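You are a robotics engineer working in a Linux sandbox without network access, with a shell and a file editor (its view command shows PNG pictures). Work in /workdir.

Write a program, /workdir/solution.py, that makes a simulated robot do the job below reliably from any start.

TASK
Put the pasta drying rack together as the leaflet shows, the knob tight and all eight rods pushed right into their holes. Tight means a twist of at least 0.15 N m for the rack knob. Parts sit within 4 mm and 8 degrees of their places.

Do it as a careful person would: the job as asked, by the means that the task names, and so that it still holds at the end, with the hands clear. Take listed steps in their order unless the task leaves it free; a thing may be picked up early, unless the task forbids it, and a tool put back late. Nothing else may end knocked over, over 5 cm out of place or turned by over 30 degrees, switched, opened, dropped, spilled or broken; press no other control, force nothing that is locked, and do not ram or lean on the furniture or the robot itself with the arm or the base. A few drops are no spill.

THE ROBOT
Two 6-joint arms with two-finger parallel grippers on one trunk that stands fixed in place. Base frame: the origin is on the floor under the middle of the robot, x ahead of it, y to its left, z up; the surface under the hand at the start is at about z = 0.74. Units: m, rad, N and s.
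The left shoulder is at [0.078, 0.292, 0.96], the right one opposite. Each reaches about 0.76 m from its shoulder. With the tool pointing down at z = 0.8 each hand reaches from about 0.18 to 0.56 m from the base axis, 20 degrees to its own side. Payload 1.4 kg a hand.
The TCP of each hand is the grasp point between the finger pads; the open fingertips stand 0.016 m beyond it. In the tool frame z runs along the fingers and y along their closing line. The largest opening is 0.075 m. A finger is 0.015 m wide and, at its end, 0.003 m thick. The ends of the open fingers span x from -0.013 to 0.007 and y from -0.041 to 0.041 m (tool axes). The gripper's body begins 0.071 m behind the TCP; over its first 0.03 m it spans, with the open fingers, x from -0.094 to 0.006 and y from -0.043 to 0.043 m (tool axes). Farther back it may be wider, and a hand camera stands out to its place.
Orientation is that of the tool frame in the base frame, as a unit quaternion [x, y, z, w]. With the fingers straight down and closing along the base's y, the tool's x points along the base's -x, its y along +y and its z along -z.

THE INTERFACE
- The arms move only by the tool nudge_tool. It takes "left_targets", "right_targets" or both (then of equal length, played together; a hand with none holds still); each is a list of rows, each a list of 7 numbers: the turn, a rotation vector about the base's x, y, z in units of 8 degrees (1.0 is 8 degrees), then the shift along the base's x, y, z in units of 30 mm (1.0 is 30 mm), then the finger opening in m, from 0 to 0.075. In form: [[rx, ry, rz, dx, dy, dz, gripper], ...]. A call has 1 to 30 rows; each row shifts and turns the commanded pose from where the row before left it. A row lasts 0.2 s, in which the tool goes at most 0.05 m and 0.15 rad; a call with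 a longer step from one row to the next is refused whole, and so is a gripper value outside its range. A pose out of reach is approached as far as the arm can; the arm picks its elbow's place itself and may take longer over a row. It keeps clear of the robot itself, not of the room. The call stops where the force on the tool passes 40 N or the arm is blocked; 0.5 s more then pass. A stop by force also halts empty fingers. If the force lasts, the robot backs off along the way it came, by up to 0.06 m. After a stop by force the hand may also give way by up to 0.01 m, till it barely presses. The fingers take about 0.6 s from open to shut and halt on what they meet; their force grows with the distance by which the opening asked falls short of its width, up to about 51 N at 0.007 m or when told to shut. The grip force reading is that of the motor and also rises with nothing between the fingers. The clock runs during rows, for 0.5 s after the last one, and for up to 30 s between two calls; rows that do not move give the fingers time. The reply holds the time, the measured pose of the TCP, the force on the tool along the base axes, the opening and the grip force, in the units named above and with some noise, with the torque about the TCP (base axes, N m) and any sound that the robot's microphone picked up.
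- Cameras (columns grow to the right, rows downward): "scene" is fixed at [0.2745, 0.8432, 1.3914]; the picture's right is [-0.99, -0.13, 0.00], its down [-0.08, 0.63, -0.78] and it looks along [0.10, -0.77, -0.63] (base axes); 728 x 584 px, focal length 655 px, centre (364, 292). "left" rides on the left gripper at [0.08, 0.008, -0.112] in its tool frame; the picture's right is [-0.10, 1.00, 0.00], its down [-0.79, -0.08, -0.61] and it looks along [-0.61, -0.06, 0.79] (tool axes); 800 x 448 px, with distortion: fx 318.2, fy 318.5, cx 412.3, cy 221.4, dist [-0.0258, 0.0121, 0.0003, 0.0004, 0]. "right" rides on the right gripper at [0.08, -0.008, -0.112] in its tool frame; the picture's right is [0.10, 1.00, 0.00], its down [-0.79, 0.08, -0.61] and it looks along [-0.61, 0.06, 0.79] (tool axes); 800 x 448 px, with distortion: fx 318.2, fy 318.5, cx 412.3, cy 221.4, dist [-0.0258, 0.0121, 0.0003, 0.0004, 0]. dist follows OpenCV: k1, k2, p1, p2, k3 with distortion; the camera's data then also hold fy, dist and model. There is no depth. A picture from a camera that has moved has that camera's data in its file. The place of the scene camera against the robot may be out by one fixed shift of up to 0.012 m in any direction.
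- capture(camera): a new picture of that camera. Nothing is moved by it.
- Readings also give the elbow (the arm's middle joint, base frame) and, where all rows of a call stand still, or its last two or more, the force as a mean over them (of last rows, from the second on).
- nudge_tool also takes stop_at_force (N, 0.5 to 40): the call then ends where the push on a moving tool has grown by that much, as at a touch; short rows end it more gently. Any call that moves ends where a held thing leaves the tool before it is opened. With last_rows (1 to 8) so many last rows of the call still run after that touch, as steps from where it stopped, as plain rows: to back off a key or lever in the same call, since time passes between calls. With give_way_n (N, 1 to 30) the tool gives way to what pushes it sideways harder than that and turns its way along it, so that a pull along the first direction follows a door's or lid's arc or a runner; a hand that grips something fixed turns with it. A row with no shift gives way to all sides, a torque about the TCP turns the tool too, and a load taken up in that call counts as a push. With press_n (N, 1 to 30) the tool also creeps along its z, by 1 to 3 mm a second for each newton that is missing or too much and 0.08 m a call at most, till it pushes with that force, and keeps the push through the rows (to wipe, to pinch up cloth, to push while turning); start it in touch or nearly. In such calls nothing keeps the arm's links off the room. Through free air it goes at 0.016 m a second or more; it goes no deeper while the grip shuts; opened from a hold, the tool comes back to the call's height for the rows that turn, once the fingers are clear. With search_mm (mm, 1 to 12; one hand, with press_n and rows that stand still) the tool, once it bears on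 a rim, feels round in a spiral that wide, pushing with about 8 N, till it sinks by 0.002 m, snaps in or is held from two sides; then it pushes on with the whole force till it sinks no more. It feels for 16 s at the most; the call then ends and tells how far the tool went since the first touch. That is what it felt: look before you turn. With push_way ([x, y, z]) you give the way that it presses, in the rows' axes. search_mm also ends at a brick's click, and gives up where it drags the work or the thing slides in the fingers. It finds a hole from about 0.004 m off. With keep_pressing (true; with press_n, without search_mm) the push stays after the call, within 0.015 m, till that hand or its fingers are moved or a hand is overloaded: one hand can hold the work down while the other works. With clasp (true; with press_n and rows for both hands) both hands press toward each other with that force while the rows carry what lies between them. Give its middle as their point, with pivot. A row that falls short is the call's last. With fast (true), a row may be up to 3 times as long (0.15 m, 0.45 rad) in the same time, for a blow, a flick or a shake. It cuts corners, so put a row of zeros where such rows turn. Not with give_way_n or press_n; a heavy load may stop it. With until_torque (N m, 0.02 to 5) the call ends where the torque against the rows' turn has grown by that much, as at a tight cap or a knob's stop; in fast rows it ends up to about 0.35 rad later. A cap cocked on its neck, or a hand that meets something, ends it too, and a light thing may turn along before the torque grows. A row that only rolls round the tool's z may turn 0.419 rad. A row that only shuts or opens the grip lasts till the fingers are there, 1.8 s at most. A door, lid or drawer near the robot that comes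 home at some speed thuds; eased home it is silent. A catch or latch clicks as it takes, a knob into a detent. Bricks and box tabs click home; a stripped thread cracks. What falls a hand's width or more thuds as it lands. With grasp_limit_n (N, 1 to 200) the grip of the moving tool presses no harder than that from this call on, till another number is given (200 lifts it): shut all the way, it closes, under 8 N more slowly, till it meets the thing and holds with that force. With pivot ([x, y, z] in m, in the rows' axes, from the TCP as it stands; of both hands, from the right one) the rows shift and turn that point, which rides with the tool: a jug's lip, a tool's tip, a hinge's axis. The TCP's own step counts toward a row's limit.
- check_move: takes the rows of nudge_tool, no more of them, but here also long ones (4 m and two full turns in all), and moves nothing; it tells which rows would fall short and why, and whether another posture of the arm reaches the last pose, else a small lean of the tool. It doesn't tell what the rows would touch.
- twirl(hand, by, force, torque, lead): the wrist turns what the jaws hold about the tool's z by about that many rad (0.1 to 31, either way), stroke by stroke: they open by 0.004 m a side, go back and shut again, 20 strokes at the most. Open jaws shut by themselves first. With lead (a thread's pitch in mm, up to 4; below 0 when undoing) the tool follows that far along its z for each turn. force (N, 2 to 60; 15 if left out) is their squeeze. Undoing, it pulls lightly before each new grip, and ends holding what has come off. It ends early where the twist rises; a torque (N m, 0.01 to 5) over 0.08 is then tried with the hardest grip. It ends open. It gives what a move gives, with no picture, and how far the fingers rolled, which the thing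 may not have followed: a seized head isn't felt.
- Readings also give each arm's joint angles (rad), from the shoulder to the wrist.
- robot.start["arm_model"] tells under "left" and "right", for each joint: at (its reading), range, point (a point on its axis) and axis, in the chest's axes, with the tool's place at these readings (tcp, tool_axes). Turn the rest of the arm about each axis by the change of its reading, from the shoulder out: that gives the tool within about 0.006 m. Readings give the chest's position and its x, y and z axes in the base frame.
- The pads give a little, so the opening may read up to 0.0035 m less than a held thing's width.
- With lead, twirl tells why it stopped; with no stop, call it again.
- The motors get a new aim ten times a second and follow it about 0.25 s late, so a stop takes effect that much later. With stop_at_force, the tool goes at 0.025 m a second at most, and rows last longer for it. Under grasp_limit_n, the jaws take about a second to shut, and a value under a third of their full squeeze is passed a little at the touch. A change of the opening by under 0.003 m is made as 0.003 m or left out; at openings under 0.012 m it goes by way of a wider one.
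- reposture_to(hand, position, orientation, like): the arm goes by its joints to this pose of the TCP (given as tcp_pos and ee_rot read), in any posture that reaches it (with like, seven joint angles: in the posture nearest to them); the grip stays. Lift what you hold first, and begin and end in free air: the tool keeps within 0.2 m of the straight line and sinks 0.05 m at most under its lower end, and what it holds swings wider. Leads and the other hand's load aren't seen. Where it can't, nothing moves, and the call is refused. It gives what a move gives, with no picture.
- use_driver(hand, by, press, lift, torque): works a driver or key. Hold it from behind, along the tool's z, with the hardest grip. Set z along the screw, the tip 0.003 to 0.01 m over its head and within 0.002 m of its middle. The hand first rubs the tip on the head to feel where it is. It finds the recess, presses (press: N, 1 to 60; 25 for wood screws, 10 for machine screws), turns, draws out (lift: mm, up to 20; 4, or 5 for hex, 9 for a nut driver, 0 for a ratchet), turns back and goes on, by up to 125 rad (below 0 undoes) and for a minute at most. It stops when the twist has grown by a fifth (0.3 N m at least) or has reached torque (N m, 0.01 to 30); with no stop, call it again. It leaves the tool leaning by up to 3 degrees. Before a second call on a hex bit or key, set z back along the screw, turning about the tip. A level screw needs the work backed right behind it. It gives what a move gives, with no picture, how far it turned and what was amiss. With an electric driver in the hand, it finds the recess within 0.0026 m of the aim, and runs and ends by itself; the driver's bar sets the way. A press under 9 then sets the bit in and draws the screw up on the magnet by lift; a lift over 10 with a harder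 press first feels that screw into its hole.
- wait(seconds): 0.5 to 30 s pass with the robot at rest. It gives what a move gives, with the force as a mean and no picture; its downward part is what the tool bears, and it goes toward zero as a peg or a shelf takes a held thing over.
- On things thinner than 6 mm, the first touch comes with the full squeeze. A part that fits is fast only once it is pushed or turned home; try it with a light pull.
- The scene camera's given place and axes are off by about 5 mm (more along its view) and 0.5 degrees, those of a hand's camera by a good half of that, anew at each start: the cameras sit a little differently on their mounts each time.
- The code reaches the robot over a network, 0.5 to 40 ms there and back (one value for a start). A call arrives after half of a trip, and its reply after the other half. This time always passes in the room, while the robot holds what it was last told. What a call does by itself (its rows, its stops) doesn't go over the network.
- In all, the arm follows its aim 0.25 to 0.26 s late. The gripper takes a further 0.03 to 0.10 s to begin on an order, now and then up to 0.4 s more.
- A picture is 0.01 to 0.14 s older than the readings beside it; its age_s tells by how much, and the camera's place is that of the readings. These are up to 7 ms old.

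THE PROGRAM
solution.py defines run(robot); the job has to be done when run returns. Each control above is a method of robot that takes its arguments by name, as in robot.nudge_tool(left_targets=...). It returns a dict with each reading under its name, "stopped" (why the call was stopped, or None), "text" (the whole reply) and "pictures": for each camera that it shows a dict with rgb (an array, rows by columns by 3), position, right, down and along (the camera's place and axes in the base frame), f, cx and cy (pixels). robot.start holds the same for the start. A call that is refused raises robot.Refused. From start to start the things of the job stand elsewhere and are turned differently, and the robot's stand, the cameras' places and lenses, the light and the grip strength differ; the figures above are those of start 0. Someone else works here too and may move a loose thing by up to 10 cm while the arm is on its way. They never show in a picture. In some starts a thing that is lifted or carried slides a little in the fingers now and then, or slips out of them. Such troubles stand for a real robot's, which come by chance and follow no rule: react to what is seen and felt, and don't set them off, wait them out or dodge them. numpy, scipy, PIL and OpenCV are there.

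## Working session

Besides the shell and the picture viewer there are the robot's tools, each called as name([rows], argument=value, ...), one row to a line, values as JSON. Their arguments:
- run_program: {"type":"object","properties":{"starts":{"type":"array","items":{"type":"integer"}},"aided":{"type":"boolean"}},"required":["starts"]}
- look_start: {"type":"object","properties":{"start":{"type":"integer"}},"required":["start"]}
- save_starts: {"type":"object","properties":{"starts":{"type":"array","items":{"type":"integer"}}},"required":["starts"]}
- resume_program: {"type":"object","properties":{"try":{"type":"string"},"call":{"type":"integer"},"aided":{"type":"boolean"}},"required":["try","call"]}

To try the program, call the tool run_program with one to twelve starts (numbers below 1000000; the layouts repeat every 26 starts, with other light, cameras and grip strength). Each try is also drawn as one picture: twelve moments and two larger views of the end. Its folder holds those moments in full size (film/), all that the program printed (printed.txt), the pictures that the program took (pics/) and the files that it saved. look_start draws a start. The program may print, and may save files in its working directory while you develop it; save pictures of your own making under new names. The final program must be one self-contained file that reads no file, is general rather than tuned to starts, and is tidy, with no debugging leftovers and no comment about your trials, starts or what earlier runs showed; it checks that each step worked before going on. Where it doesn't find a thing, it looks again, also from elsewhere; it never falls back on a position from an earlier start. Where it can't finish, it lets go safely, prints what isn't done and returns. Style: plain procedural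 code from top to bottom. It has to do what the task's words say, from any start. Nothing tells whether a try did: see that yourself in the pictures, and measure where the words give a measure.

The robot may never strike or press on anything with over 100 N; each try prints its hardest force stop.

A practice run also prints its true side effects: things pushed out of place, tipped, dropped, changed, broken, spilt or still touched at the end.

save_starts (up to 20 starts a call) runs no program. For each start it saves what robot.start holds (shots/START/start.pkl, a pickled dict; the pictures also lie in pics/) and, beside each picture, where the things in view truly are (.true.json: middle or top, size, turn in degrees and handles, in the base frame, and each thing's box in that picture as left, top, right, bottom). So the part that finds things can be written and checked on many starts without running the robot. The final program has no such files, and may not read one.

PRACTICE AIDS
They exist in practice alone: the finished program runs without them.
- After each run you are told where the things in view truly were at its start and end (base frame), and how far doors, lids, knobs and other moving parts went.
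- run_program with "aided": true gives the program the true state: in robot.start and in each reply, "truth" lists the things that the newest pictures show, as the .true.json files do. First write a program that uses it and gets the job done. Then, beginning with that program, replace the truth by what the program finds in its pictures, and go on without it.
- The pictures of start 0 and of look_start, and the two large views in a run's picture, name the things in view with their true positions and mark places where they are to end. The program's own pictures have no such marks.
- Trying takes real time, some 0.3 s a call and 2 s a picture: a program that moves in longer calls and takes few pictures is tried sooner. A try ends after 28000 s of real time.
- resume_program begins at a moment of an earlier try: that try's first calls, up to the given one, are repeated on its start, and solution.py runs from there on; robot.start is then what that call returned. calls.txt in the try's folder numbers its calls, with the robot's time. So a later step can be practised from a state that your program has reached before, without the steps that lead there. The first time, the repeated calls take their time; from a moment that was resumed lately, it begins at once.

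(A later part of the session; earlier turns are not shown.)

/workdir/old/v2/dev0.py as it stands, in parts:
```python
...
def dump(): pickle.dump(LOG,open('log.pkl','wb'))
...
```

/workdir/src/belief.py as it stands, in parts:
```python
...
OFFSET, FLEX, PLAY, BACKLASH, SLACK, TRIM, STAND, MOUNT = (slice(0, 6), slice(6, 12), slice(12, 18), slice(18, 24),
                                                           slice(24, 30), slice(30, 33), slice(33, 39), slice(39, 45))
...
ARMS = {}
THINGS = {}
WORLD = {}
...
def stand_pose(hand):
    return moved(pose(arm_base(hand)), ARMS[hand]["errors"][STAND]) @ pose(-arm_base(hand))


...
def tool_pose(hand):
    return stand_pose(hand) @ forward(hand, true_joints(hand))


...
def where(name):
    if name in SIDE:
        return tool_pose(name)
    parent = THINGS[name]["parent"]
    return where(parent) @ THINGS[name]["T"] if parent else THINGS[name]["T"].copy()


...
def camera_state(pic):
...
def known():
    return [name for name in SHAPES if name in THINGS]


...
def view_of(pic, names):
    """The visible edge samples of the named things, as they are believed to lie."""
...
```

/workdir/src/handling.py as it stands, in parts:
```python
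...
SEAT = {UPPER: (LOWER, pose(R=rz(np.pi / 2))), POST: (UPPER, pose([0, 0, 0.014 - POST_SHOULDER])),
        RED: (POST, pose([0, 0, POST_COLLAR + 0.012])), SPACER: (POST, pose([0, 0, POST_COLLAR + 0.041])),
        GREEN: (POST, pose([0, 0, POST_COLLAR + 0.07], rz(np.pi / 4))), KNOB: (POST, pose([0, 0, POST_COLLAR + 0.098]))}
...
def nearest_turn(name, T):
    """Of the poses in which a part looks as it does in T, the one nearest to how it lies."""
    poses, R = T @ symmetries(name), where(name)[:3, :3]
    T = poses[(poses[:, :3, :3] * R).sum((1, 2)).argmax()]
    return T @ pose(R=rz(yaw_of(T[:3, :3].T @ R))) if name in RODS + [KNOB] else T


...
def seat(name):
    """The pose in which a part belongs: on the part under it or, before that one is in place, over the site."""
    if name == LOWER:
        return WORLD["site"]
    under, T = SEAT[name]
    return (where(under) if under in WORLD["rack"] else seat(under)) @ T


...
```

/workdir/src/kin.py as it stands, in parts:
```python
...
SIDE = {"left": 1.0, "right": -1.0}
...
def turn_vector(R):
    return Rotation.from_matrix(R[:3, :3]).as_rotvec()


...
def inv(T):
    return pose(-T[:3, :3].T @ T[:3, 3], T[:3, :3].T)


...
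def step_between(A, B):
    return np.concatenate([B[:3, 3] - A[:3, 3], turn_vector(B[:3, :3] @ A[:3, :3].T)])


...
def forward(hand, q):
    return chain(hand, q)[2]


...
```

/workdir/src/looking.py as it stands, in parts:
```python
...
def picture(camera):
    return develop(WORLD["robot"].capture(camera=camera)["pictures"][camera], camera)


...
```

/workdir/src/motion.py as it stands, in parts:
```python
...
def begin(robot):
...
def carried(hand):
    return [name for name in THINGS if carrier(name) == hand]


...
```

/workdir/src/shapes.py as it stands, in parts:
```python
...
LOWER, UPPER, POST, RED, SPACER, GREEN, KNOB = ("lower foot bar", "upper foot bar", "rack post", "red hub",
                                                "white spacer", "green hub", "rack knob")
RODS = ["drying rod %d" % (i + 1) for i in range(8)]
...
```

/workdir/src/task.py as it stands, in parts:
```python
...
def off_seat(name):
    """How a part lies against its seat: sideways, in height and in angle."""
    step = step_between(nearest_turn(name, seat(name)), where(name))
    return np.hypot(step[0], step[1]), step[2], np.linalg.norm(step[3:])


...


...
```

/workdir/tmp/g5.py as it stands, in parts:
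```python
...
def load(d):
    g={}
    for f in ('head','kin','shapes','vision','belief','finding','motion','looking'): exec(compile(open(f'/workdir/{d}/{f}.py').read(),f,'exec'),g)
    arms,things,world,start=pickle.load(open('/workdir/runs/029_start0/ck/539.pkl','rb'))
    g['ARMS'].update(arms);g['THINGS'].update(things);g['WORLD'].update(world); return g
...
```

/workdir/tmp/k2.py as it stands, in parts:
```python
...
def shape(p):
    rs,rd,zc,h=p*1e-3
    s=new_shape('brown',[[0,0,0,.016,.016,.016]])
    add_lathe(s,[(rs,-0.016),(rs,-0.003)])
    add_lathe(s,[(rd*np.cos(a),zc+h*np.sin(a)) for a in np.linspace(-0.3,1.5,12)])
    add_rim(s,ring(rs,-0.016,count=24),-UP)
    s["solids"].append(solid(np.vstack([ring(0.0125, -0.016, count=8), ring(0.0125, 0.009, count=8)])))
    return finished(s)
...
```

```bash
    """Lowers a held part onto the rack, guided by both hands' cameras, and lets it go in its seat."""
    hand, under = carrier(name), SEAT[name][0]
    guides = [under, LOWER] if name == POST else [under]

    def aim(height):
        return tool_for(name, shifted(nearest_turn(name, seat(name)), height * UP))

    def look_twice():
        if max(*look(OTHER[hand], [name, *guides])[1:], *check_hold(name, guides)) < AGREES:
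            raise Setback("the %s is not where it was" % under)

    def lower(height, force=0.0):
        follow({hand: straight_rows(hand, aim(height), 0.12)}, False, {hand: np.array([0, 0, -force, 0, 0, 0])})
        return off_seat(name)[1]

    def line_up(height):
        tip = apply(THINGS[name]["T"], -UNDERSIDE[name] * np.sign(where(name)[2, 2]) * UP)
        go_straight(hand, aim(height), 0.2)
        for _ in range(2):
            settle({hand: (aim(height), tip, allowing(0.0005, 0.0015, 0.012))})
            look_twice()
            if fine_step(hand, aim(height), tip, allowing(0.001, 0.003, 0.03))[0] < 1:
                break

    stand_back(OTHER[hand])
    shake_rack(0.002, 0.003)
    carry(name, job_of(name), guides)
    point = seat(name)[:3, 3] + (STOPS[name][0] - UNDERSIDE[name]) * UP
    watch(OTHER[hand], [name, under], point, reached(hand, [aim(0.0)]))
    look_twice()
    line_up(STOPS[name][0])
    for stop in STOPS[name][1:]:
        for attempt in range(4):
            height = lower(stop, 1.5 * (name == KNOB))
            if height < stop + 0.0022 or name == POST and height < 0.021:
                break
            if attempt == 3:
                raise Setback("the %s does not go on" % name)
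            shake_rack(0.001, 0.008)
            look_twice()
            lower(off_seat(name)[1] + 0.005)
            shake_rack(0.001, 0.008)
            look_twice()
        if height > stop + 0.0022:
            break
    let_go(name)
    shake_rack(0.002, 0.004)
    T = nearest_turn(name, seat(name))
    put(name, inv(where(under)) @ shifted(T, STOPS[name][-1] * UP), [0.001, 0.001, 0.004, 0.02, 0.02, 0.03], under)
    seen = max(look(camera, [name, *guides])[0] for camera in (OTHER[hand], hand))
    if seen < AGREES or not seated(name):
        forget(name)
        raise Setback("the %s does not sit in its place" % name)
    join_rack(name)


# ---------------------------------------------------------------- the knob

KNOB_OPENING, TWIST = 0.046, 0.33


def knob_arc(hand):
    """The cost, the lean and the headings of the widest clockwise stroke that a hand can make on the knob."""
    centre, options = where(KNOB)[:3, 3], []
    for half, lean in product((52, 44, 36, 28), (48, 56, 40)):
        headings = bearing(hand, centre) + np.radians(np.linspace(half, -half, 15))
        cost = hold_costs(hand, KNOB_OPENING, knob_poses(np.radians(lean), headings), 0 * UP, obstacles([KNOB])).max()
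        options.append((cost + (52 - half) / 6 + abs(lean - 48) / 16, np.radians(lean), headings))
    return min(options, key=lambda option: option[0])


def knob_poses(lean, headings):
    return pose(where(KNOB)[:3, 3] + 0.002 * UP, tool_axes(headings, lean))


def turning_hand():
    """The hand that can turn the knob best, with the lean and the headings of its stroke."""
    arcs = {hand: knob_arc(hand) for hand in SIDE}
    hand = min(SIDE, key=lambda hand: arcs[hand][0])
    if np.isinf(arcs[hand][0]):
        raise Setback("no hand can turn the %s" % KNOB)
    return hand, *arcs[hand][1:]


def hold_foot(hand, coming):
    """Takes the foot by the end of a bar, clear of the other arm's coming joint angles."""
    options = []
    for name, S, lean in product((LOWER, UPPER), symmetries(LOWER), (28, 35, 45, 52)):
        G = S @ pose([-0.08, 0, 0.004], tool_axes(0, np.radians(lean)))
        cost = hold_costs(hand, 0.06, (where(name) @ G)[None], 0 * UP, obstacles([name]))[0]
        if np.isfinite(cost):
            apart = gaps(hand, reached(hand, where(name) @ G), 0.06, [], other=coming, alone=True)
            options.append((cost + 100 * (0.05 - apart) + abs(lean - 45) / 20, name, G))
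    if not options:
        raise Setback("the %s hand cannot hold the foot" % hand)
    take_hold(hand, *min(options, key=lambda option: option[0])[1:])


def check_knob(hand):
    """How high the knob stands over its seat."""
    shake_rack(0.001, 0.004)
    loosen(KNOB, [0.0002, 0.0002, 0.002, 0.003, 0.003, 0])
    if look(hand, [KNOB, GREEN, POST, SPACER])[0] < AGREES:
        forget(KNOB)
        raise Setback("the %s is not on the post" % KNOB)
    return off_seat(KNOB)[1]


def tighten():
    """Screws the knob down stroke by stroke, while the other hand holds the foot."""
    hand, lean, headings = turning_hand()
    stand_back(hand)
    hold_foot(OTHER[hand], reached(hand, knob_poses(lean, headings)))
    shake_rack(0.002, 0.003)
    reach_for(hand, KNOB, inv(where(KNOB)) @ knob_poses(lean, headings[0]), KNOB_OPENING)
    for stroke in range(45):
        grip(hand, 0.0)
        if abs(ARMS[hand]["width"] - WIDTH[KNOB] + 0.001) > 0.004:
            raise Setback("the fingers have missed the %s" % KNOB)
        reply = follow({hand: rows_through(hand, knob_poses(lean, headings[1:]), 0.8)}, False, until_torque=TWIST)
        stopped, twist = reply["stopped"], reply[hand + "_moment"][2]
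        ARMS[hand]["opening"] = KNOB_OPENING
        T = tool_pose(hand)
        back = headings[wrap(headings - np.arctan2(T[1, 2], T[0, 2])) > -0.02][::-1]
        follow({hand: rows_through(hand, knob_poses(lean, back if len(back) else headings[:1]), 1.0)}, fingers_first=True)
        if stopped or stroke % 5 == 4:
            height = check_knob(hand)
            if twist > 0.8 * TWIST and height < 0.002:
                break
    else:
        raise Setback("the %s does not come tight" % KNOB)
    WORLD["tight"] = True
    grip(OTHER[hand], 0.06)
    back_off(SIDE)
    shake_rack(0.003, 0.003)
    look(OTHER[hand], [LOWER, UPPER, POST])


def turn_rack(angle):
    """Turns the whole rack clockwise by its knob, which only makes that tighter."""
    hand, lean, headings = turning_hand()
    stand_back(OTHER[hand])
    sweep = min(angle + 0.08, headings[0] - headings[-1])
    headings = headings.mean() + np.linspace(sweep / 2, -sweep / 2, 15)
    take_hold(hand, KNOB, inv(where(KNOB)) @ knob_poses(lean, headings[0]))
    poses = knob_poses(lean, headings[1:])
    THINGS[LOWER]["T"] = swung(where(LOWER), where(KNOB)[:3, 3], 0.08 - sweep)
    shake_rack(0.005, 0.003)
    follow({hand: rows_through(hand, poses, 0.5)}, False)
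    grip(hand, approach_opening(KNOB))
    back_off([hand])
    if min(look(hand, [GREEN, KNOB, POST, RED, SPACER])[:2]) < AGREES:
        raise Setback("the rack has not turned as it should")


# ---------------------------------------------------------------- the rods

def opposite(hole):
    return hole[0], (hole[1] + 2) % 4


def turn_needed(hole):
    """The clockwise angle that would bring a hole, or the one opposite, to face left."""
    out = -hole_pose(hole, 0)[:3, 2]
    return (np.arctan2(out[1], out[0]) - np.pi / 2 + 0.22) % np.pi - 0.22


def open_holes():
    """The holes still to be filled or pushed home, of the red hub first."""
    holes = [[(hub, side) for side in range(4) if (hub, side) not in WORLD["home"]] for hub in (RED, GREEN)]
    return holes[0] or holes[1]


def tip_in(rod, hole):
    """Where a rod's tip lies in a hole: across it, both ways, and in depth."""
    T = where(rod)
    mouth = hole_pose(hole, 0) @ pose([0, 0, ROD_HALF])
    return apply(inv(mouth), T[:3, 3] + ROD_HALF * np.sign(T[:3, 2] @ mouth[:3, 2]) * T[:3, 2])


def choose_rod(hand):
    """The rod that a hand can best take to its hole; one that lies in the way of the foot goes first."""
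    options = []
    for rod in [rod for rod in loose() if rod in RODS and rod not in WORLD["chosen"].values()]:
        cost = min(plan_transfer(rod, rod_job(rod, hand))[0], 20) - 10 * SIDE[hand] * np.clip(where(rod)[1, 3] - where(RED)[1, 3], -0.1, 0.1)
        options.append((cost - 30 * (clearance(rod, where(rod), foot_boxes(12)) < 0.005 and can_take(rod, obstacles([rod]))), rod))
    if not options:
        raise Setback("no rod is left for the %s hand" % hand)
    return min(options)[1]


def retake_rod(hand, hole):
    """Takes hold of a rod that sits in its hole."""
    rod = WORLD["holes"][hole]
    relabel(rod, where(rod) @ pose(R=rx(np.pi * (where(rod)[:3, 2] @ hole_pose(hole, 0)[:3, 2] < 0))))
    job = rod_job(rod, hand)
    costs, poses = grasp_costs(hand, rod, where(rod) @ symmetries(rod)[:36], job["way"] / 2, job["boxes"])
    best = np.argmin(costs + grasps(rod)[1])
    relabel(rod, poses[best])
    take_hold(hand, rod, grasps(rod)[0][best])
    take_over(hand, rod)
    del WORLD["holes"][hole]
    return rod


def push_pair():
    """Pushes two rods into opposite holes at once, so that each holds the rack against the other."""
    pair = WORLD["pair"]

    def aim(hand, depth):
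        return tool_for(rods[hand], nearest_turn(rods[hand], hole_pose(pair[hand], depth)))

    def depth_of(hand):
        return tip_in(rods[hand], pair[hand])[2]

    def look_at_tips(hands):
        if max(max(check_hold(rods[hand], [pair[hand][0], POST])) for hand in hands) < AGREES:
            raise Setback("the rack is not where it was")

    def push(force):
        paths = {hand: reached(hand, [aim(hand, depth_of(hand) + 0.001)] * 3) for hand in SIDE}
        follow(paths, False, {hand: np.append(force * hole_pose(pair[hand], 0)[:3, 2], np.zeros(3)) for hand in SIDE})

    rods = {hand: carried(hand)[0] for hand in SIDE if carried(hand)}
    outside = list(rods)
    shake_rack(0.002, 0.003)
    for hand in outside:
        carry(rods[hand], rod_job(rods[hand], hand), [pair[hand][0], POST])
    rods.update({hand: retake_rod(hand, pair[hand]) for hand in SIDE if hand not in outside})
    for attempt in range(5):
        if outside:
            follow({hand: straight_rows(hand, aim(hand, -0.005), 0.2) for hand in outside}, not attempt)
            shake_rack(0.001 * attempt, 0.002 + 0.003 * attempt)
            for _ in range(2):
                look_at_tips(outside)
                settle({hand: (aim(hand, -0.004), apply(THINGS[rods[hand]]["T"], ROD_HALF * UP),
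                               allowing(0.0005, 0.0015, 0.02, hole_pose(pair[hand], 0)[:3, 2])) for hand in outside})
            for depth in (0.004, 0.01):
                follow({hand: straight_rows(hand, aim(hand, depth), 0.1) for hand in outside}, False)
        for force in (2, 4, 6, 8):
            push(force)
        home = depth_of("left") + depth_of("right") > 2 * HOLE_DEPTH - 0.005
        push(2)
        if home:
            break
        shake_rack(0.005, 0.015)
        look_at_tips(SIDE)
        outside = [hand for hand in SIDE if depth_of(hand) < 0.008]
        follow({hand: [true_joints(hand)] * 2 for hand in SIDE}, False)
    else:
        raise Setback("a rod does not go into the %s" % pair["left"][0])
    for hand, rod in rods.items():
        if slipped_out(rod):
            raise Setback("a rod has slipped out of the fingers")
    for hand, rod in rods.items():
        ARMS[hand]["opening"] = approach_opening(rod)
        sit_in(rod, pair[hand], HOLE_DEPTH)
    WORLD["chosen"] = {}
    play({hand: [ARMS[hand]["aim"]] for hand in SIDE})
    back_off(SIDE)
    shake_rack(0.004, 0.006)
    for hand, rod in rods.items():
        check_rods(hand, [rod])


def sit_in(rod, hole, depth):
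    """From now on a rod counts as sitting in a hole, where it droops a little."""
    mouth = hole_pose(hole, 0) @ pose([0, 0, ROD_HALF + depth / 2])
    put(rod, inv(where(hole[0])) @ displaced(mouth, np.append(np.zeros(3), 0.055 * np.cross(mouth[:3, 2], UP))) @ pose([0, 0, depth / 2 - ROD_HALF]),
        np.zeros(6), hole[0])
    loosen(rod, [0.0003, 0.0003, 0.003, 0.025, 0.025, 0], mouth)
    WORLD["holes"][hole] = rod


def check_rods(camera, rods):
    """Measures rods in their holes, and notes which of them are right home."""
    holes = {rod: hole for hole, rod in WORLD["holes"].items()}
    for rod, score in zip(rods, look(camera, [*rods, RED, GREEN, POST])):
        if score < AGREES:
            forget(rod)
            raise Setback("a rod is not in its hole")
        WORLD["home"] = WORLD["home"] - {holes[rod]} | ({holes[rod]} if tip_in(rod, holes[rod])[2] > HOLE_DEPTH - 0.002 else set())


def work_on_rods():
    """Does one step towards filling the next two holes: turns the rack, fetches a rod, or pushes the pair home."""
    hole = min(open_holes(), key=turn_needed)
    held = [name for hand in SIDE for name in carried(hand)]
    if turn_needed(hole) > (0.45 if held else 0.2):
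        WORLD["chosen"] = {}
        return move_aside(held[0]) if held else turn_rack(turn_needed(hole))
    hole = hole if hole_pose(hole, 0)[1, 2] < 0 else opposite(hole)
    WORLD["pair"] = {"left": hole, "right": opposite(hole)}
    for hand in SIDE:
        if WORLD["pair"][hand] in WORLD["holes"]:
            WORLD["chosen"].pop(hand, None)
        elif WORLD["chosen"].get(hand) not in loose() + held:
            WORLD["chosen"][hand] = choose_rod(hand)
    for name in held:
        if name not in WORLD["chosen"].values() or not ready(name):
            return move_aside(name)
    waiting = [rod for rod in WORLD["chosen"].values() if rod not in held]
    return fetch(waiting[0]) if waiting else push_pair()


def inspect():
    """Looks the finished rack over from both sides."""
    for hand in SIDE:
        stand_back(OTHER[hand])
        rods = [rod for rod in RODS if SIDE[hand] * (where(rod)[1, 3] - where(RED)[1, 3] + 0.1 * (where(rod)[0, 3] - where(RED)[0, 3])) > 0]
        for rod in rods:
            loosen(rod, [0, 0, 0.002, 0, 0, 0], where(rod))
        watch(hand, rods, where(SPACER)[:3, 3] + [0, 0.05 * SIDE[hand], 0])
        check_rods(hand, rods)
    WORLD["inspected"] = not open_holes()


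# ---------------------------------------------------------------- the whole job

MOST_STEPS, MOST_SETBACKS, MOST_IN_A_ROW = 220, 40, 9


def search_on_rack(pic):
    """Looks whether the part that is due, or a rod, has come to rest on the rack itself."""
    due = [name for name in STACK if name not in WORLD["rack"]]
    if due and due[0] in missing() and due[0] != LOWER:
        name = due[0]
        tries = [try_place(pic, name, shifted(seat(name), height * UP), [0.002, 0.002, 0.004, 0.05, 0.05, 0.1])
                 for height in np.arange(0, STOPS[name][0], 0.007)]
        score, T = max(tries, key=lambda found: found[0])
        if score > 0.72:
            put(name, T, [0.002, 0.002, 0.003, 0.03, 0.03, 0.05])
            measure(pic, [name] + WORLD["rack"])
    for hole in WORLD["pair"].values() if not due else ():
        rods = [name for name in missing() if name in RODS]
        if rods and hole not in WORLD["holes"]:
            tries = [try_place(pic, rods[0], hole_pose(hole, depth), [0.003, 0.004, 0.004, 0.06, 0.06, 0.06]) for depth in (0.01, 0.018)]
            if max(score for score, _ in tries) > 0.75:
                sit_in(rods[0], hole, 0.015)
                measure(pic, [rods[0], hole[0]])


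def take_stock(pic):
    """Measures everything in a picture, and looks for the parts that are missing or that it does not show where they were."""
    scores = measure(pic, [name for name in known() if not carrier(name)])
    doubtful = {name: THINGS.pop(name) for name in loose() if scores.get(name, 1) < 0.45}
    if WORLD["rack"]:
        search_on_rack(pic)
    search_missing(pic, True)
    THINGS.update({name: thing for name, thing in doubtful.items() if name not in THINGS})


def find_missing():
    """Looks for lost parts from ever other places."""
    for index, hand in product(range(len(OVERVIEWS)), SIDE):
        T = overview_pose(hand, index)
        if missing() and gaps(hand, reached(hand, T), OPEN, obstacles(carried(hand)), load_balls(hand)) > 0.02:
            stand_back(OTHER[hand])
            travel(hand, T)
            take_stock(picture(hand))
            if missing():
                take_stock(picture("scene"))
    if missing():
        raise Setback("not found: %s" % ", ".join(missing()))


def get_clear():
    """After a setback, frees each hand from what it touches; a part that it still holds stays in it."""
    for hand in SIDE:
        for name in carried(hand):
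            if slipped_out(name):
                forget(name)
        near = gaps(hand, true_joints(hand), ARMS[hand]["width"], obstacles(carried(hand)), load_balls(hand)) < 0.012
        if near and carried(hand):
            go_straight(hand, shifted(tool_pose(hand), way_out(carried(hand)[0])), 0.2, False)
        elif near:
            grip(hand, min(OPEN, ARMS[hand]["width"] + 0.02))
            back_off([hand])
    if WORLD["rack"]:
        shake_rack(0.008, 0.004)
    for hand in SIDE:
        take_stock(picture(hand))


def next_step():
    """Does the next thing that the job needs."""
    take_stock(picture("scene"))
    find_missing()
    due = [name for name in STACK if name not in WORLD["rack"]]
    held = [name for hand in SIDE for name in carried(hand)]
    if due:
        name = due[0]
        first = (blockers() or out_of_reach_later()) if name in (LOWER, UPPER) and not held else []
        if held and held[0] != name:
            move_aside(held[0])
        elif name != LOWER and not held and seated(name):
            join_rack(name)
        elif first:
            move_aside(first[0]) if can_take(first[0], obstacles(first[:1])) else make_way(first[0])
        elif ready(name):
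            lay_lower_bar() if name == LOWER else fit_on(name)
        else:
            fetch(name)
    elif not WORLD["tight"]:
        tighten()
    elif open_holes():
        work_on_rods()
    else:
        inspect()


def give_up():
    """Puts down what the hands hold and says what is not done."""
    for hand in SIDE:
        try:
            get_clear()
            for name in carried(hand):
                move_aside(name)
        except (Setback, WORLD["robot"].Refused) as trouble:
            print("While putting things down:", trouble)
    left = ["the %s is not in place" % name for name in STACK if name not in WORLD["rack"]]
    left += ["the knob is not tight"] * (not WORLD["tight"]) + ["%d rods are not home" % (8 - len(WORLD["home"]))] * (len(WORLD["home"]) < 8)
    print("Not done:", "; ".join(left) or "the last look over the rack")


def run(robot):
    begin(robot)
    work(robot)


def work(robot):
    setbacks, shaken = 0, False
    for _ in range(MOST_STEPS):
        done = len(WORLD["rack"]) + len(WORLD["home"]) + WORLD["tight"]
        try:
            if WORLD["site"] is None:
                survey()
                choose_site()
            if shaken:
                get_clear()
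            next_step()
            shaken = False
        except (Setback, robot.Refused) as trouble:
            print("Setback:", trouble)
            setbacks, shaken, WORLD["failures"] = setbacks + 1, True, WORLD["failures"] + 1
        if len(WORLD["rack"]) + len(WORLD["home"]) + WORLD["tight"] > done:
            WORLD["failures"] = 0
        if WORLD["inspected"] or setbacks > MOST_SETBACKS or WORLD["failures"] > MOST_IN_A_ROW:
            break
    if WORLD["inspected"]:
        print("The rack is together, its knob tight and its eight rods home.")
    else:
        give_up()
    for hand in SIDE:
        try:
            stand_back(hand)
        except (Setback, robot.Refused) as trouble:
            print("While standing back:", trouble)
EOF
cat > tmp/e.py <<'EOF'
exec(open('/workdir/tmp/ed.py').read())
sub('motion.py','''"rack": [], "holes": {}, "tight": False, "failures": 0, "chance"''','''"rack": [], "tight": False, "pair": {}, "chosen": {}, "holes": {}, "home": set(), "inspected": False,
                  "failures": 0, "chance"''')
sub('belief.py','''    WORLD["tight"] =''','''    WORLD["home"] = WORLD["home"] & set(WORLD["holes"])
    WORLD["tight"] =''')
sub('looking.py','''def look(camera, names, others=3):
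    """Measures the named things in a new picture, with a few near them that steady the camera's pose; returns how well they agree."""
    pic = picture(camera)
''','''def compare(pic, names, others=3):
    """Measures the named things in a picture, with a few near them that steady the camera's pose; returns how well they agree."""
''')
sub('looking.py','''def viewing_pose(''','''def look(camera, names):
    return compare(picture(camera), names)


def viewing_pose(''')
between('motion.py','def gaps(','def joint_line','''def arm_gaps(hand, centres, radii, other):
    """For each set of an arm's balls, the gap to the other arm at its rows of joint angles."""
    others, sizes = arm_balls(OTHER[hand], np.asarray(other), ARMS[OTHER[hand]]["width"])
    apart = (cdist(centres.reshape(-1, 3), others.reshape(-1, 3)) - np.tile(sizes, len(others))).min(1)
    return (apart.reshape(len(centres), -1) - radii).min(1) - ARMS_APART


def gaps(hand, Q, width, boxes, extra=NO_BALLS, other=()):
    """For each set of joint angles, the least gap (up to 0.05 m) between the arm with extra balls and the table, the trunk,
    the boxes and the other arm at its rows of joint angles. The arm's bulk keeps farther off than the fingers do."""
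    Q = np.asarray(Q)
    centres, radii = arm_balls(hand, Q.reshape(-1, 6), width, extra)
    radii = radii + np.where(radii > 0.0185, 0.005, 0)
    front = FINGER_BALLS + len(PALM) + len(extra) + 3
    gap = (np.minimum(box_distance(centres, boxes), centres[..., 2] - TABLE) - radii).min(1)
    gap = np.minimum(gap, (box_distance(centres[:, :front], TRUNK_BOXES) - radii[:front]).min(1))
    if len(other):
        gap = np.minimum(gap, arm_gaps(hand, centres, radii, other))
    return np.minimum(gap, 0.05).reshape(Q.shape[:-1])


''')
sub('task.py','''gaps(hand, reached(hand, where(name) @ G), 0.06, [], other=coming, alone=True)''','''arm_gaps(hand, *arm_balls(hand, reached(hand, [where(name) @ G]), 0.06), coming)[0]''')
sub('task.py','100 * (0.05 - apart)','100 * max(0.06 - apart, 0)')
EOF
python3 tmp/e.py
cat > tmp/dry.py <<'EOF'
import sys
exec(open('/workdir/tmp/topview.py').read())
exec(compile(open('/workdir/src/task.py').read(),'task','exec'))
SHORT = {LOWER: "LO", UPPER: "UP", POST: "PO", RED: "RE", SPACER: "SP", GREEN: "GR", KNOB: "KN", **{r: "r%d" % (i + 1) for i, r in enumerate(RODS)}}
M={}
def follow(paths, free=True, pushes=None, fingers_first=False, **options):
    for h,Q in paths.items():
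        ARMS[h]['q']=readings_for(h,np.asarray(Q)[-1])
        if ARMS[h]['opening']>0: ARMS[h]['width']=ARMS[h]['opening']
    M['rows']+=max(len(Q) for Q in paths.values())+2.5; M['calls']+=1
    stop=None
    if 'until_torque' in options:
        M['strokes']+=1; THINGS[KNOB]['T']=SEAT[KNOB][1].copy(); stop='torque' if M['strokes']>1 else None
    if pushes and all(np.linalg.norm(p)>5 for p in pushes.values()):
        for h in paths:
            r=carried(h)[0]; ARMS[h]['q']=readings_for(h,reached(h,tool_for(r,nearest_turn(r,hole_pose(WORLD['pair'][h],.019)))))
    return {'stopped':stop,'left_moment':[0,0,.4*bool(stop)],'right_moment':[0,0,.4*bool(stop)]}
def play(aims,**o):
    for h in aims: ARMS[h]['width']=ARMS[h]['opening']
def grip(h,o):
    ARMS[h]['opening']=o; M['rows']+=6; M['calls']+=1
    ARMS[h]['width']=o or WIDTH[min(known(),key=lambda n:box_distance(tool_pose(h)[:3,3],part_boxes(n,where(n))))]-.001
def picture(c): M['pics']+=1; return {'camera':c}
def compare(pic,names,others=3): return [1.0]*len(names)
def take_stock(pic): pass
def search_missing(*a): pass
def survey(): pass
def seen_from(hand,q,names,point): return [1]*len(names)
def traced(f,fmt):
    def g(*a,**k):
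        r=f(*a,**k); M['log'].append(fmt(r,*a)); return r
    return g
_draw=draw_in
def draw_in(name,hand,G,way,pinch):
    T=where(name); R=(T@G)[:3,:3]; _draw(name,hand,G,way,pinch)
    c=(T@G@pose([0,0,.015]))[:3,3]*[1,1,0]; d=T[:3,3]*[1,1,0]-c
    for i in range(20):
        c2=c+way/20; a=0
        if not pinch and np.linalg.norm(d)>.005: a=np.cross(d,-way/20)[2]/(d@d+(.07 if name in(LOWER,UPPER) else .022)**2)
        T=swung(shifted(T,way/20),c2,a); d=rz(a)@d; c=c2
    enter(name,T); M['log'].append('DRAW(%s,%s,%s,lean%.0f,tilt%.0f,%.0f)'%(SHORT[name],hand[0],'pinch' if pinch else 'press',np.degrees(np.arccos(-R[2,2])),np.degrees(np.arcsin(R[2,1])),1e3*np.linalg.norm(way)))
_pick=pick
def pick(name,job):
    c=plan_transfer(name,job); _pick(name,job); M['log'].append('%s%s%.1f'%(SHORT[name],c[1][0],c[0]))
set_down=traced(set_down,lambda r,n,T:'>')
turn_rack=traced(turn_rack,lambda r,a:'turn%.0f'%np.degrees(a))
push_pair=traced(push_pair,lambda r:'=')
tighten=traced(tighten,lambda r:'T')
_lay=lay_lower_bar
def lay_lower_bar(): _lay(); M['im']=top(M['title'])
_print=print
def print(*a): M['log'].append('['+' '.join(map(str,a))+']')
class Refused(Exception): pass
def dry(s,seed):
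    load_layout(s,seed); WORLD['robot'].Refused=Refused
    M.update(rows=0,calls=0,pics=0,strokes=0,log=[],title=str(s),im=None); t0=time.time()
    work(WORLD['robot'])
    _print(s,seed,'site',WORLD['site'][:2,3],'%.0fs sim%.0f calls%d pics%d'%(time.time()-t0,M['rows']*.2,M['calls'],M['pics']),' '.join(M['log']).replace('[The rack is together, its knob tight and its eight rods home.]','OK'),flush=True)
    return M['im'] if M['im'] is not None else top(str(s))
if __name__=='__main__':
    seed=None if sys.argv[1]=='n' else int(sys.argv[1])
    ims=[dry(int(s),seed) for s in sys.argv[2:]]
    sheet(ims,4,'dry%s.png'%sys.argv[2],.5)
EOF
OMP_NUM_THREADS=1 timeout 500 python3 tmp/dry.py n 0
```

```text
0 None site [ 0.4  -0.01] 15s sim479 calls242 pics152 LOl0.2 > UPr0.1 POl1.7 REl0.7 SPr0.2 GRr0.3 KNr0.2 T turn45 r1l0.2 r5r0.2 = turn90 r2l0.2 r6r0.2 = turn45 r3l0.3 r7r0.2 = turn90 r4l0.4 r8r0.3 = OK
```

```bash
cd /workdir; ls runs/033_start0 | head -20; cat > src/dev.py <<'EOF'


# ================================================================ development only
import pickle, time, os, sys, json, traceback
np.set_printoptions(precision=2, suppress=True, linewidth=200)
DEV = {"calls": 0, "t": 0.0, "pics": 0, "log": None, "t0": time.time()}
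SHORT = {LOWER: "LO", UPPER: "UP", POST: "PO", RED: "RE", SPACER: "SP", GREEN: "GR", KNOB: "KN", **{r: "r%d" % (i + 1) for i, r in enumerate(RODS)}}


def log(*a):
    if DEV["log"] is None:
        DEV["log"] = open("log.txt", "w")
    DEV["log"].write("[%d %.0fs|%.0f] " % (DEV["calls"], DEV["t"], time.time() - DEV["t0"]) + " ".join(map(str, a)) + "\n"); DEV["log"].flush()


_print = print
def print(*a):
    log("PRINT", *a); _print("[%d]" % DEV["calls"], *a)
    if sys.exc_info()[0]: log("AT", " < ".join(f.name for f in traceback.extract_tb(sys.exc_info()[2])[::-1] if f.name != "g"))


def show(T):
    return "%s %s" % ((T[:3, 3] * 1e3).round(1), np.degrees(turn_vector(T)).round(1))


class Counted:
    def __init__(self, robot):
        self.robot, self.start, self.Refused = robot, robot.start, robot.Refused

    def __getattr__(self, name):
        def call(**kw):
            reply = getattr(self.robot, name)(**kw)
            DEV["calls"] += 1
            DEV["t"] = reply.get("t", DEV["t"])
            DEV["reply"] = reply
            if "truth" in reply:
                DEV["truth"] = reply["truth"]
                if name == "capture":
                    open("truth.jsonl", "a").write(json.dumps([DEV["calls"], reply["truth"]]) + "\n")
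            if reply.get("stopped"):
                log("STOPPED", name, reply["stopped"])
            extra = [l for l in reply["text"].split("\n") if not l.startswith(("t:", "left_", "right_", "chest", "left joints", "right joints"))]
            if extra and name != "capture":
                log("TEXT", name, " | ".join(extra)[:400])
            return reply
        return call


def overlay(pic, names, tag):
    im = cv2.resize(pic["rgb"], None, fx=1.5, fy=1.5, interpolation=cv2.INTER_CUBIC)
    for S in view_of(pic, names).values():
        for u, v in S["uv"]:
            cv2.circle(im, (int(round((u * 1.5 + .25) * 4)), int(round((v * 1.5 + .25) * 4))), 4, (0, 255, 255), -1, cv2.LINE_AA, 2)
    os.makedirs("ov", exist_ok=True)
    cv2.imwrite("ov/%03d_%s%s.jpg" % (DEV["calls"], pic["camera"], tag), im[..., ::-1], [cv2.IMWRITE_JPEG_QUALITY, 85])


def checkpoint(tag=""):
    os.makedirs("ck", exist_ok=True)
    start = {"pictures": {c: {k: (v if k != "rgb" else np.zeros(v.shape[:2] + (0,))) for k, v in p.items()} for c, p in WORLD["robot"].start["pictures"].items()}}
    pickle.dump((ARMS, THINGS, {k: v for k, v in WORLD.items() if k != "robot"}, start), open("ck/%03d%s.pkl" % (DEV["calls"], tag), "wb"))


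def resume(robot, path):
    arms, things, world, start = pickle.load(open(path, "rb"))
    begin(robot) if "left" in robot.start.get("pictures", {}) else None
    ARMS.update(arms); THINGS.clear(); THINGS.update(things); WORLD.update(world)
    WORLD["robot"] = robot
    robot.start = start
    DEV["calls"] = int(os.path.basename(path).split("_")[0].split(".")[0])


def held_note():
    out = []
    for hand in SIDE:
        for n in carried(hand):
            if n in SEAT and SEAT[n][0] in WORLD["rack"] and off_seat(n)[0] < 0.02:
                s = step_between(nearest_turn(n, seat(n)), where(n))
                out.append("%s %s %s" % (SHORT[n], (1e3 * s[:3]).round(1), np.degrees(s[3:]).round(1)))
            if n in RODS and hand in WORLD["pair"] and np.linalg.norm(tip_in(n, WORLD["pair"][hand])) < 0.04:
                out.append("%s %s" % (SHORT[n], (1e3 * tip_in(n, WORLD["pair"][hand])).round(1)))
    return " ".join(out)


_measure = measure
def measure(pic, names, need=0.62):
    if not os.path.exists("ck/%03d_m.pkl" % DEV["calls"]): checkpoint("_m")
    before = {n: inv(camera_state(pic)[0]) @ where(n) for n in names}
    scores = _measure(pic, names, need)
    C = inv(camera_state(pic)[0])
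    log("  see", pic["camera"], " ".join("%s %.2f/%.1f" % (SHORT[n], s, 1e3 * np.linalg.norm((C @ where(n) - before[n])[:3, 3])) for n, s in scores.items()), "|", held_note())
    overlay(pic, known(), "")
    return scores


_follow = follow
def follow(paths, free=True, pushes=None, fingers_first=False, **options):
    reply = _follow(paths, free, pushes, fingers_first, **options)
    if not free or held_note():
        log("  move", *["%s miss %s F%s M%.2f w%.1f" % (h, (1e3 * (tool_pose(h) - stand_pose(h) @ forward(h, Q[-1]))[:3, 3]).round(1), reply[h + "_wrist_force"], reply[h + "_moment"][2], 1e3 * ARMS[h]["width"]) for h, Q in paths.items()], "|", held_note())
    return reply


def brief(a):
    if isinstance(a, str): return SHORT.get(a, a)
    if isinstance(a, np.ndarray) and a.shape == (4, 4): return show(a)
    if isinstance(a, (float, bool, tuple)) or isinstance(a, np.ndarray) and a.size <= 6: return str(a)
    return ""


def logged(name, after=None):
    f = globals()[name]
    def g(*a, **k):
        if not after: log(name.upper(), *map(brief, a))
        r = f(*a, **k)
        if after: log(" ", name, after(r, *a))
        return r
    globals()[name] = g


for _n in "survey pick take_hold set_down move_aside draw_in make_way fit_on tighten turn_rack push_pair retake_rod inspect get_clear join_rack forget give_up".split(): logged(_n)
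logged("choose_site", lambda r: show(WORLD["site"]) + str(WORLD["table"]) + "".join("\n    %s trim %s off %s" % (h, 1e3 * ARMS[h]["errors"][TRIM], 1e3 * ARMS[h]["errors"][OFFSET]) for h in SIDE))
logged("check_knob", lambda r, h: round(r * 1e3, 1))
logged("search_in_hand", lambda r, p, n, s: (r, show(THINGS[n]["T"])))
logged("check_rods", lambda r, c, rods: [(SHORT[rod], (1e3 * tip_in(rod, hole)).round(1).tolist()) for hole, rod in WORLD["holes"].items() if rod in rods])
logged("seated", lambda r, n: (SHORT[n], r, np.round(np.multiply(off_seat(n), [1e3, 1e3, 57]), 1).tolist()))
logged("enter", lambda r, n, T: SHORT[n] + " " + show(T))
logged("grip", lambda r, h, o: "%s %.1f" % (h, 1e3 * ARMS[h]["width"]))

_next_step = next_step
def next_step():
    checkpoint(); log("STEP")
    _next_step()


def run(robot):
    robot = Counted(robot)
    try:
        if RESUME: resume(robot, RESUME)
        else: begin(robot)
        work(robot)
        log("END"); checkpoint()
        if "truth" in DEV: picture("scene")
    except Exception:
        log(traceback.format_exc()); raise
EOF
cat > build.sh <<'EOF'
#!/bin/bash
# build.sh            final program
# build.sh dev [ck]   with logging, optionally resuming from a checkpoint
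cd /workdir/src; cat head.py kin.py shapes.py vision.py belief.py finding.py motion.py looking.py handling.py task.py > ../solution.py
if [ "$1" = dev ]; then cat dev.py >> ../solution.py; echo "RESUME = '${2:+/workdir/runs/$2}'" >> ../solution.py; [ -n "$3" ] && cat $3.py >> ../solution.py; fi
python3 -m py_compile ../solution.py && wc -l ../solution.py
EOF
rm src/xlib.py; ./build.sh dev
(OMP_NUM_THREADS=1 timeout 560 python3 tmp/dry.py n $(seq 1 12) > tmp/o1 2>&1 &) ; OMP_NUM_THREADS=1 timeout 560 python3 tmp/dry.py n $(seq 13 25) > tmp/o2 2>&1; sleep 5; cat tmp/o1 tmp/o2 | cut -c1-700
```

```text
calls.txt
film
film.png
log.txt
pics
printed.txt
solution.py
2631 ../solution.py
1 None site [ 0.41 -0.  ] 15s sim484 calls253 pics157 UPl0.1 > LOr0.2 > UPl0.1 POl0.3 REl0.2 SPr0.2 GRr0.3 KNr0.2 T turn45 r1l0.2 r7r0.2 = turn90 r2l0.2 r6r0.2 = turn45 r3l0.2 r5r0.3 = turn90 r4l0.2 r8r0.3 = OK
2 None site [ 0.41 -0.  ] 10s sim494 calls251 pics157 LOr0.2 > UPr0.1 POl0.5 > POl0.4 REr0.2 SPr0.2 GRr0.6 KNr0.2 T turn45 r1l0.2 r5r0.2 = turn90 r2l0.2 r6r0.2 = turn45 r3l0.2 r7r0.3 = turn90 r4l0.3 r8r0.3 = OK
3 None site [ 0.41 -0.  ] 11s sim505 calls263 pics162 UPr0.1 > LOl0.3 > UPr0.2 POl0.9 > POl0.6 REr0.1 SPr0.9 GRr0.4 KNr0.1 T turn45 r1l0.2 r5r0.2 = turn90 r2l0.2 r6r0.2 = turn45 r3l0.3 r7r0.3 = turn90 r4l0.3 r8r0.6 = OK
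4 None site [ 0.43 -0.  ] 9s sim500 calls251 pics157 UPr0.1 > LOr0.3 > UPr0.3 POl0.6 REr0.3 SPr1.0 GRl1.2 KNr0.1 T turn45 r1l0.2 r5r0.2 = turn90 r2l0.2 r6r0.2 = turn45 r3l0.4 r7r0.3 = turn90 r4l0.6 r8r0.3 = OK
5 None site [ 0.41 -0.  ] 10s sim511 calls261 pics162 UPr0.1 > LOr0.2 > UPr0.2 POl0.6 > POl0.3 REl0.2 SPr0.2 GRr3.8 KNr0.1 T turn45 r1l0.2 r5r0.2 = turn90 r2l0.2 r6r0.2 = turn45 r3l0.4 r7r0.3 = turn90 r4l0.7 r8r0.3 = OK
6 None site [ 0.41 -0.  ] 10s sim498 calls253 pics157 UPr0.1 > LOl0.3 > UPr0.2 POl0.4 REr1.1 SPl0.2 GRl0.4 KNr0.1 T turn45 r1l0.2 r5r0.2 = turn90 r2l0.3 r6r0.2 = turn45 r3l0.4 r7r0.3 = turn90 r4l0.7 r8r0.3 = OK
7 None site [ 0.41 -0.  ] 10s sim500 calls249 pics155 DRAW(GR,r,press,lean54,tilt-35,100) LOr0.5 > UPl0.1 POl0.3 REr0.2 SPl0.8 GRr0.4 KNr0.2 T turn45 r1l0.2 r5r0.2 = turn90 r2l0.2 r6r0.2 = turn45 r3l0.3 r7r0.3 = turn90 r4l0.3 r8r0.6 = OK
8 None site [ 0.41 -0.  ] 10s sim515 calls273 pics167 UPl0.1 > SPr0.1 > LOr0.5 > UPl0.1 POl0.5 > POl0.6 REr0.8 SPr0.2 GRr0.5 KNr0.2 T turn45 r1l0.2 r5r0.2 = turn90 r2l0.2 r6r0.2 = turn45 r3l0.3 r7r0.3 = turn90 r4l0.3 r8r0.3 = OK
9 None site [ 0.42 -0.02] 12s sim512 calls258 pics160 UPr0.3 > DRAW(SP,r,pinch,lean54,tilt12,100) LOr0.1 > UPr0.3 POl2.4 REr0.3 SPr0.4 GRr0.3 KNr0.2 T turn45 r1l0.2 r5r0.2 = turn90 r2l0.2 r6r0.2 = turn45 r3l0.4 r7r0.2 = turn90 r4l0.7 r8r0.3 = OK
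10 None site [ 0.42 -0.  ] 15s sim504 calls257 pics162 UPl0.2 > LOl0.5 > UPl0.2 POl0.7 > POl0.5 REl1.4 SPl0.2 GRr1.2 KNr0.3 T turn45 r1l0.2 r5r0.2 = turn90 r2l0.2 r6r0.2 = turn45 r3l0.4 r7r0.3 = turn90 r4l0.6 r8r0.4 = OK
11 None site [ 0.41 -0.  ] 16s sim520 calls262 pics162 UPr0.2 > POr2.5 > LOr0.1 > UPl0.2 POr0.4 REr0.9 SPr0.2 GRl0.3 KNr0.2 T turn45 r1l0.2 r5r0.2 = turn90 r2l0.2 r6r0.2 = turn45 r3l0.3 r7r0.3 = turn90 r4l0.8 r8r0.5 = OK
12 None site [0.43 0.01] 13s sim480 calls247 pics157 LOr0.2 > UPr0.9 > UPr0.6 POl0.4 REl3.1 SPl0.1 GRr0.4 KNr0.2 T turn45 r2l0.2 r6r0.2 = turn90 r1l0.2 r5r0.2 = turn45 r3l0.3 r7r0.3 = turn90 r4l0.3 r8r0.3 = OK
13 None site [ 0.48 -0.  ] 14s sim522 calls266 pics165 UPl0.2 > DRAW(SP,l,pinch,lean46,tilt21,100) LOr1.0 > UPl0.1 POl1.1 > POl0.5 REr0.2 SPl1.2 GRr0.9 KNl2.8 T turn45 r1l0.3 r5r0.3 = turn90 r2l0.3 r6r0.3 = turn45 r3l0.5 r7r0.5 = turn90 r4l0.8 r8r0.7 = OK
14 None site [ 0.43 -0.  ] 15s sim486 calls252 pics157 REr0.1 > LOr0.2 > UPl0.1 POl0.3 REr0.1 SPr0.3 GRl0.3 KNr0.1 T turn45 r2l0.2 r5r0.2 = turn90 r1l0.2 r6r0.2 = turn45 r3l0.3 r7r0.3 = turn90 r4l0.4 r8r0.3 = OK
15 None site [ 0.42 -0.  ] 10s sim522 calls275 pics170 UPl0.1 > GRr0.2 > DRAW(LO,r,press,lean58,tilt0,70) LOr1.5 > UPl0.1 POl0.6 > POl0.6 REr0.4 SPl0.9 GRr0.4 KNr2.8 T turn45 r1l0.2 r5r0.2 = turn90 r2l0.2 r6r0.2 = turn45 r3l0.3 r7r0.3 = turn90 r4l0.3 r8r0.3 = OK
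16 None site [ 0.38 -0.02] 9s sim471 calls240 pics152 LOl0.9 > UPl0.3 POl0.3 REr0.9 SPr0.1 GRr0.3 KNr0.1 T turn45 r1l0.2 r5r0.2 = turn90 r2l0.2 r6r0.2 = turn45 r3l0.2 r7r0.2 = turn90 r4l0.3 r8r0.2 = OK
17 None site [ 0.41 -0.03] 11s sim502 calls253 pics157 GRl0.2 > LOr0.1 > UPl0.1 POl1.0 REr0.6 SPr0.2 GRl0.5 KNr0.1 T turn45 r1l0.2 r5r0.2 = turn90 r2l0.2 r6r0.2 = turn45 r3l0.3 r7r0.3 = turn90 r4l0.4 r8r0.3 = OK
18 None site [ 0.41 -0.  ] 13s sim484 calls252 pics157 UPr0.1 > LOr0.1 > UPl0.1 POl2.3 REr0.9 SPl0.4 GRr0.3 KNr0.2 T turn45 r3l0.2 r5r0.2 = turn90 r2l0.2 r6r0.2 = turn45 r4l0.3 r7r0.3 = turn90 r1l0.3 r8r0.3 = OK
19 None site [ 0.41 -0.  ] 15s sim533 calls265 pics163 DRAW(SP,r,press,lean62,tilt-39,100) DRAW(GR,r,press,lean50,tilt0,100) LOr0.3 > UPr0.3 POl1.4 > POl0.3 REr0.3 SPr0.2 GRr0.4 KNr0.2 T turn45 r1l0.2 r5r0.2 = turn90 r2l0.2 r6r0.2 = turn45 r3l0.3 r7r0.3 = turn90 r4l0.3 r8r0.4 = OK
20 None site [ 0.41 -0.  ] 12s sim484 calls258 pics160 UPl0.1 > DRAW(LO,l,press,lean58,tilt0,100) LOl0.5 > UPl0.1 POl1.3 REl0.2 SPl0.2 GRr0.3 KNr0.3 T turn45 r1l0.2 r5r0.2 = turn90 r2l0.2 r6r0.2 = turn45 r3l0.3 r7r0.3 = turn90 r4l0.3 r8r0.3 = OK
21 None site [ 0.41 -0.  ] 10s sim489 calls253 pics157 UPl0.2 > LOr1.2 > UPl0.2 POl0.7 REr0.3 SPl0.3 GRr3.2 KNr0.3 T turn45 r1l0.2 r5r0.2 = turn90 r2l0.3 r6r0.2 = turn45 r3l0.6 r7r0.3 = turn90 r4l0.9 r8r0.4 = OK
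22 None site [ 0.41 -0.  ] 13s sim495 calls252 pics157 POl0.4 > LOl0.2 > UPr0.1 POl0.4 REr0.1 SPr0.2 GRr0.4 KNr0.1 T turn45 r1l0.2 r5r0.2 = turn90 r2l0.2 r6r0.2 = turn45 r3l0.3 r7r0.2 = turn90 r4l0.3 r8r0.2 = OK
23 None site [ 0.44 -0.01] 14s sim495 calls252 pics157 LOr0.1 > UPl0.1 POl0.6 > POl0.3 REr0.1 SPr0.6 GRr0.3 KNr0.2 T turn45 r4l0.2 r5r0.2 = turn90 r3l0.2 r6r0.2 = turn45 r2l0.4 r7r0.3 = turn90 r1l0.4 r8r0.3 = OK
24 None site [ 0.43 -0.  ] 13s sim535 calls273 pics167 UPl0.2 > SPl0.4 > LOr0.3 > UPl0.2 POl0.9 > POl0.8 REr0.8 SPl0.3 GRr0.8 KNr0.2 T turn45 r1l0.2 r5r0.2 = turn90 r2l0.3 r6r0.2 = turn45 r3l0.4 r7r0.3 = turn90 r4l0.7 r8r0.4 = OK
25 None site [ 0.4  -0.02] 13s sim484 calls251 pics157 REl0.3 > LOl0.3 > UPl0.1 POl0.3 REl0.3 SPr0.2 GRl0.3 KNr0.2 T turn45 r1l0.2 r5r0.2 = turn90 r2l0.2 r6r0.2 = turn45 r3l0.3 r7r0.2 = turn90 r4l0.3 r8r0.3 = OK
```

run_program(starts=[7,15], aided=true)

```text
start 7: the program ran to its end; ended at 5150 s after 2378 calls; force stops 0; side effects: none; picture: runs/034_start7/film.png
truly, at the start (base frame, m): lower foot bar middle [0.572, 0.023, 0.754], turned 2.0 degrees; upper foot bar middle [0.478, 0.137, 0.754], turned 1.0 degrees; rack post middle [0.403, 0.233, 0.753], turned -104.0 degrees; red hub middle [0.616, -0.122, 0.752], turned -57.0 degrees; white spacer middle [0.387, -0.095, 0.757], turned 171.0 degrees; green hub middle [0.753, -0.257, 0.752], turned -123.0 degrees; drying rod middle [0.361, 0.394, 0.759], turned -103.0 degrees; drying rod middle [0.402, 0.385, 0.759], turned -103.0 degrees; drying rod middle [0.444, 0.376, 0.759], turned -103.0 degrees; drying rod middle [0.485, 0.366, 0.759], turned -103.0 degrees; drying rod middle [0.433, -0.31, 0.759], turned -87.0 degrees; drying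 rod middle [0.475, -0.308, 0.759], turned -87.0 degrees; drying rod middle [0.518, -0.306, 0.759], turned -87.0 degrees; drying rod middle [0.56, -0.305, 0.759], turned -87.0 degrees; rack knob middle [0.634, -0.224, 0.756], turned -101.0 degrees; rod rest middle [0.497, -0.307, 0.75], turned -87.0 degrees
truly, at the end (base frame, m): lower foot bar middle [0.572, 0.023, 0.754], turned 2.0 degrees; upper foot bar middle [0.478, 0.137, 0.754], turned 1.0 degrees; rack post middle [0.403, 0.233, 0.753], turned -104.0 degrees; red hub middle [0.616, -0.122, 0.752], turned -57.0 degrees; white spacer middle [0.387, -0.095, 0.757], turned 171.0 degrees; green hub middle [0.744, -0.248, 0.752], turned -149.0 degrees; drying rod middle [0.361, 0.394, 0.759], turned -103.0 degrees; drying rod middle [0.402, 0.385, 0.759], turned -103.0 degrees; drying rod middle [0.444, 0.376, 0.759], turned -103.0 degrees; drying rod middle [0.485, 0.366, 0.759], turned -103.0 degrees; drying rod middle [0.433, -0.31, 0.759], turned -87.0 degrees; drying rod middle [0.475, -0.308, 0.759], turned -87.0 degrees; drying rod middle [0.518, -0.306, 0.759], turned -87.0 degrees; drying rod middle [0.56, -0.305, 0.759], turned -87.0 degrees; rack knob middle [0.634, -0.224, 0.756], turned -101.0 degrees; rod rest middle [0.423, 0.38, 0.75], turned -103.0 degrees
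[2376] Not done: the lower foot bar is not in place; the upper foot bar is not in place; the rack post is not in place; the red hub is not in place; the white spacer is not in place; the green hub is not in place; the rack knob is not in place; the knob is not tight; 8 rods are not home

start 15: the program ran to its end; ended at 3249 s after 2373 calls; force stops 0; side effects: none; picture: runs/034_start15/film.png
truly, at the start (base frame, m): lower foot bar middle [0.605, 0.135, 0.754], turned 91.0 degrees; upper foot bar middle [0.439, 0.11, 0.754], turned 89.0 degrees; rack post middle [0.529, 0.311, 0.753], turned -90.0 degrees; red hub middle [0.61, -0.177, 0.752], turned -115.0 degrees; white spacer middle [0.691, 0.167, 0.757], turned 135.0 degrees; green hub middle [0.53, -0.039, 0.752], turned -70.0 degrees; drying rod middle [0.421, 0.469, 0.759], turned -112.0 degrees; drying rod middle [0.46, 0.454, 0.759], turned -112.0 degrees; drying rod middle [0.5, 0.438, 0.759], turned -112.0 degrees; drying rod middle [0.539, 0.422, 0.759], turned -112.0 degrees; drying rod middle [0.374, -0.213, 0.759], turned -113.0 degrees; drying rod middle [0.413, -0.229, 0.759], turned -113.0 degrees; drying rod middle [0.452, -0.246, 0.759], turned -113.0 degrees; drying rod middle [0.491, -0.262, 0.759], turned -113.0 degrees; rack knob middle [0.723, -0.114, 0.756], turned 63.0 degrees; rod rest middle [0.432, -0.237, 0.75], turned -113.0 degrees
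truly, at the end (base frame, m): lower foot bar middle [0.606, 0.134, 0.754], turned 88.0 degrees; upper foot bar middle [0.427, 0.197, 0.754], turned 157.0 degrees; rack post middle [0.529, 0.311, 0.753], turned -90.0 degrees; red hub middle [0.61, -0.177, 0.752], turned -115.0 degrees; white spacer middle [0.691, 0.167, 0.757], turned 135.0 degrees; green hub middle [0.601, -0.07, 0.752], turned -80.0 degrees; drying rod middle [0.421, 0.469, 0.759], turned -112.0 degrees; drying rod middle [0.46, 0.454, 0.759], turned -112.0 degrees; drying rod middle [0.5, 0.438, 0.759], turned -112.0 degrees; drying rod middle [0.539, 0.422, 0.759], turned -112.0 degrees; drying rod middle [0.374, -0.213, 0.759], turned -113.0 degrees; drying rod middle [0.413, -0.229, 0.759], turned -113.0 degrees; drying rod middle [0.452, -0.246, 0.759], turned -113.0 degrees; drying rod middle [0.491, -0.262, 0.759], turned -113.0 degrees; rack knob middle [0.723, -0.114, 0.756], turned 63.0 degrees; rod rest middle [0.48, 0.446, 0.75], turned -112.0 degrees
[2371] Not done: the lower foot bar is not in place; the upper foot bar is not in place; the rack post is not in place; the red hub is not in place; the white spacer is not in place; the green hub is not in place; the rack knob is not in place; the knob is not tight; 8 rods are not home
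```

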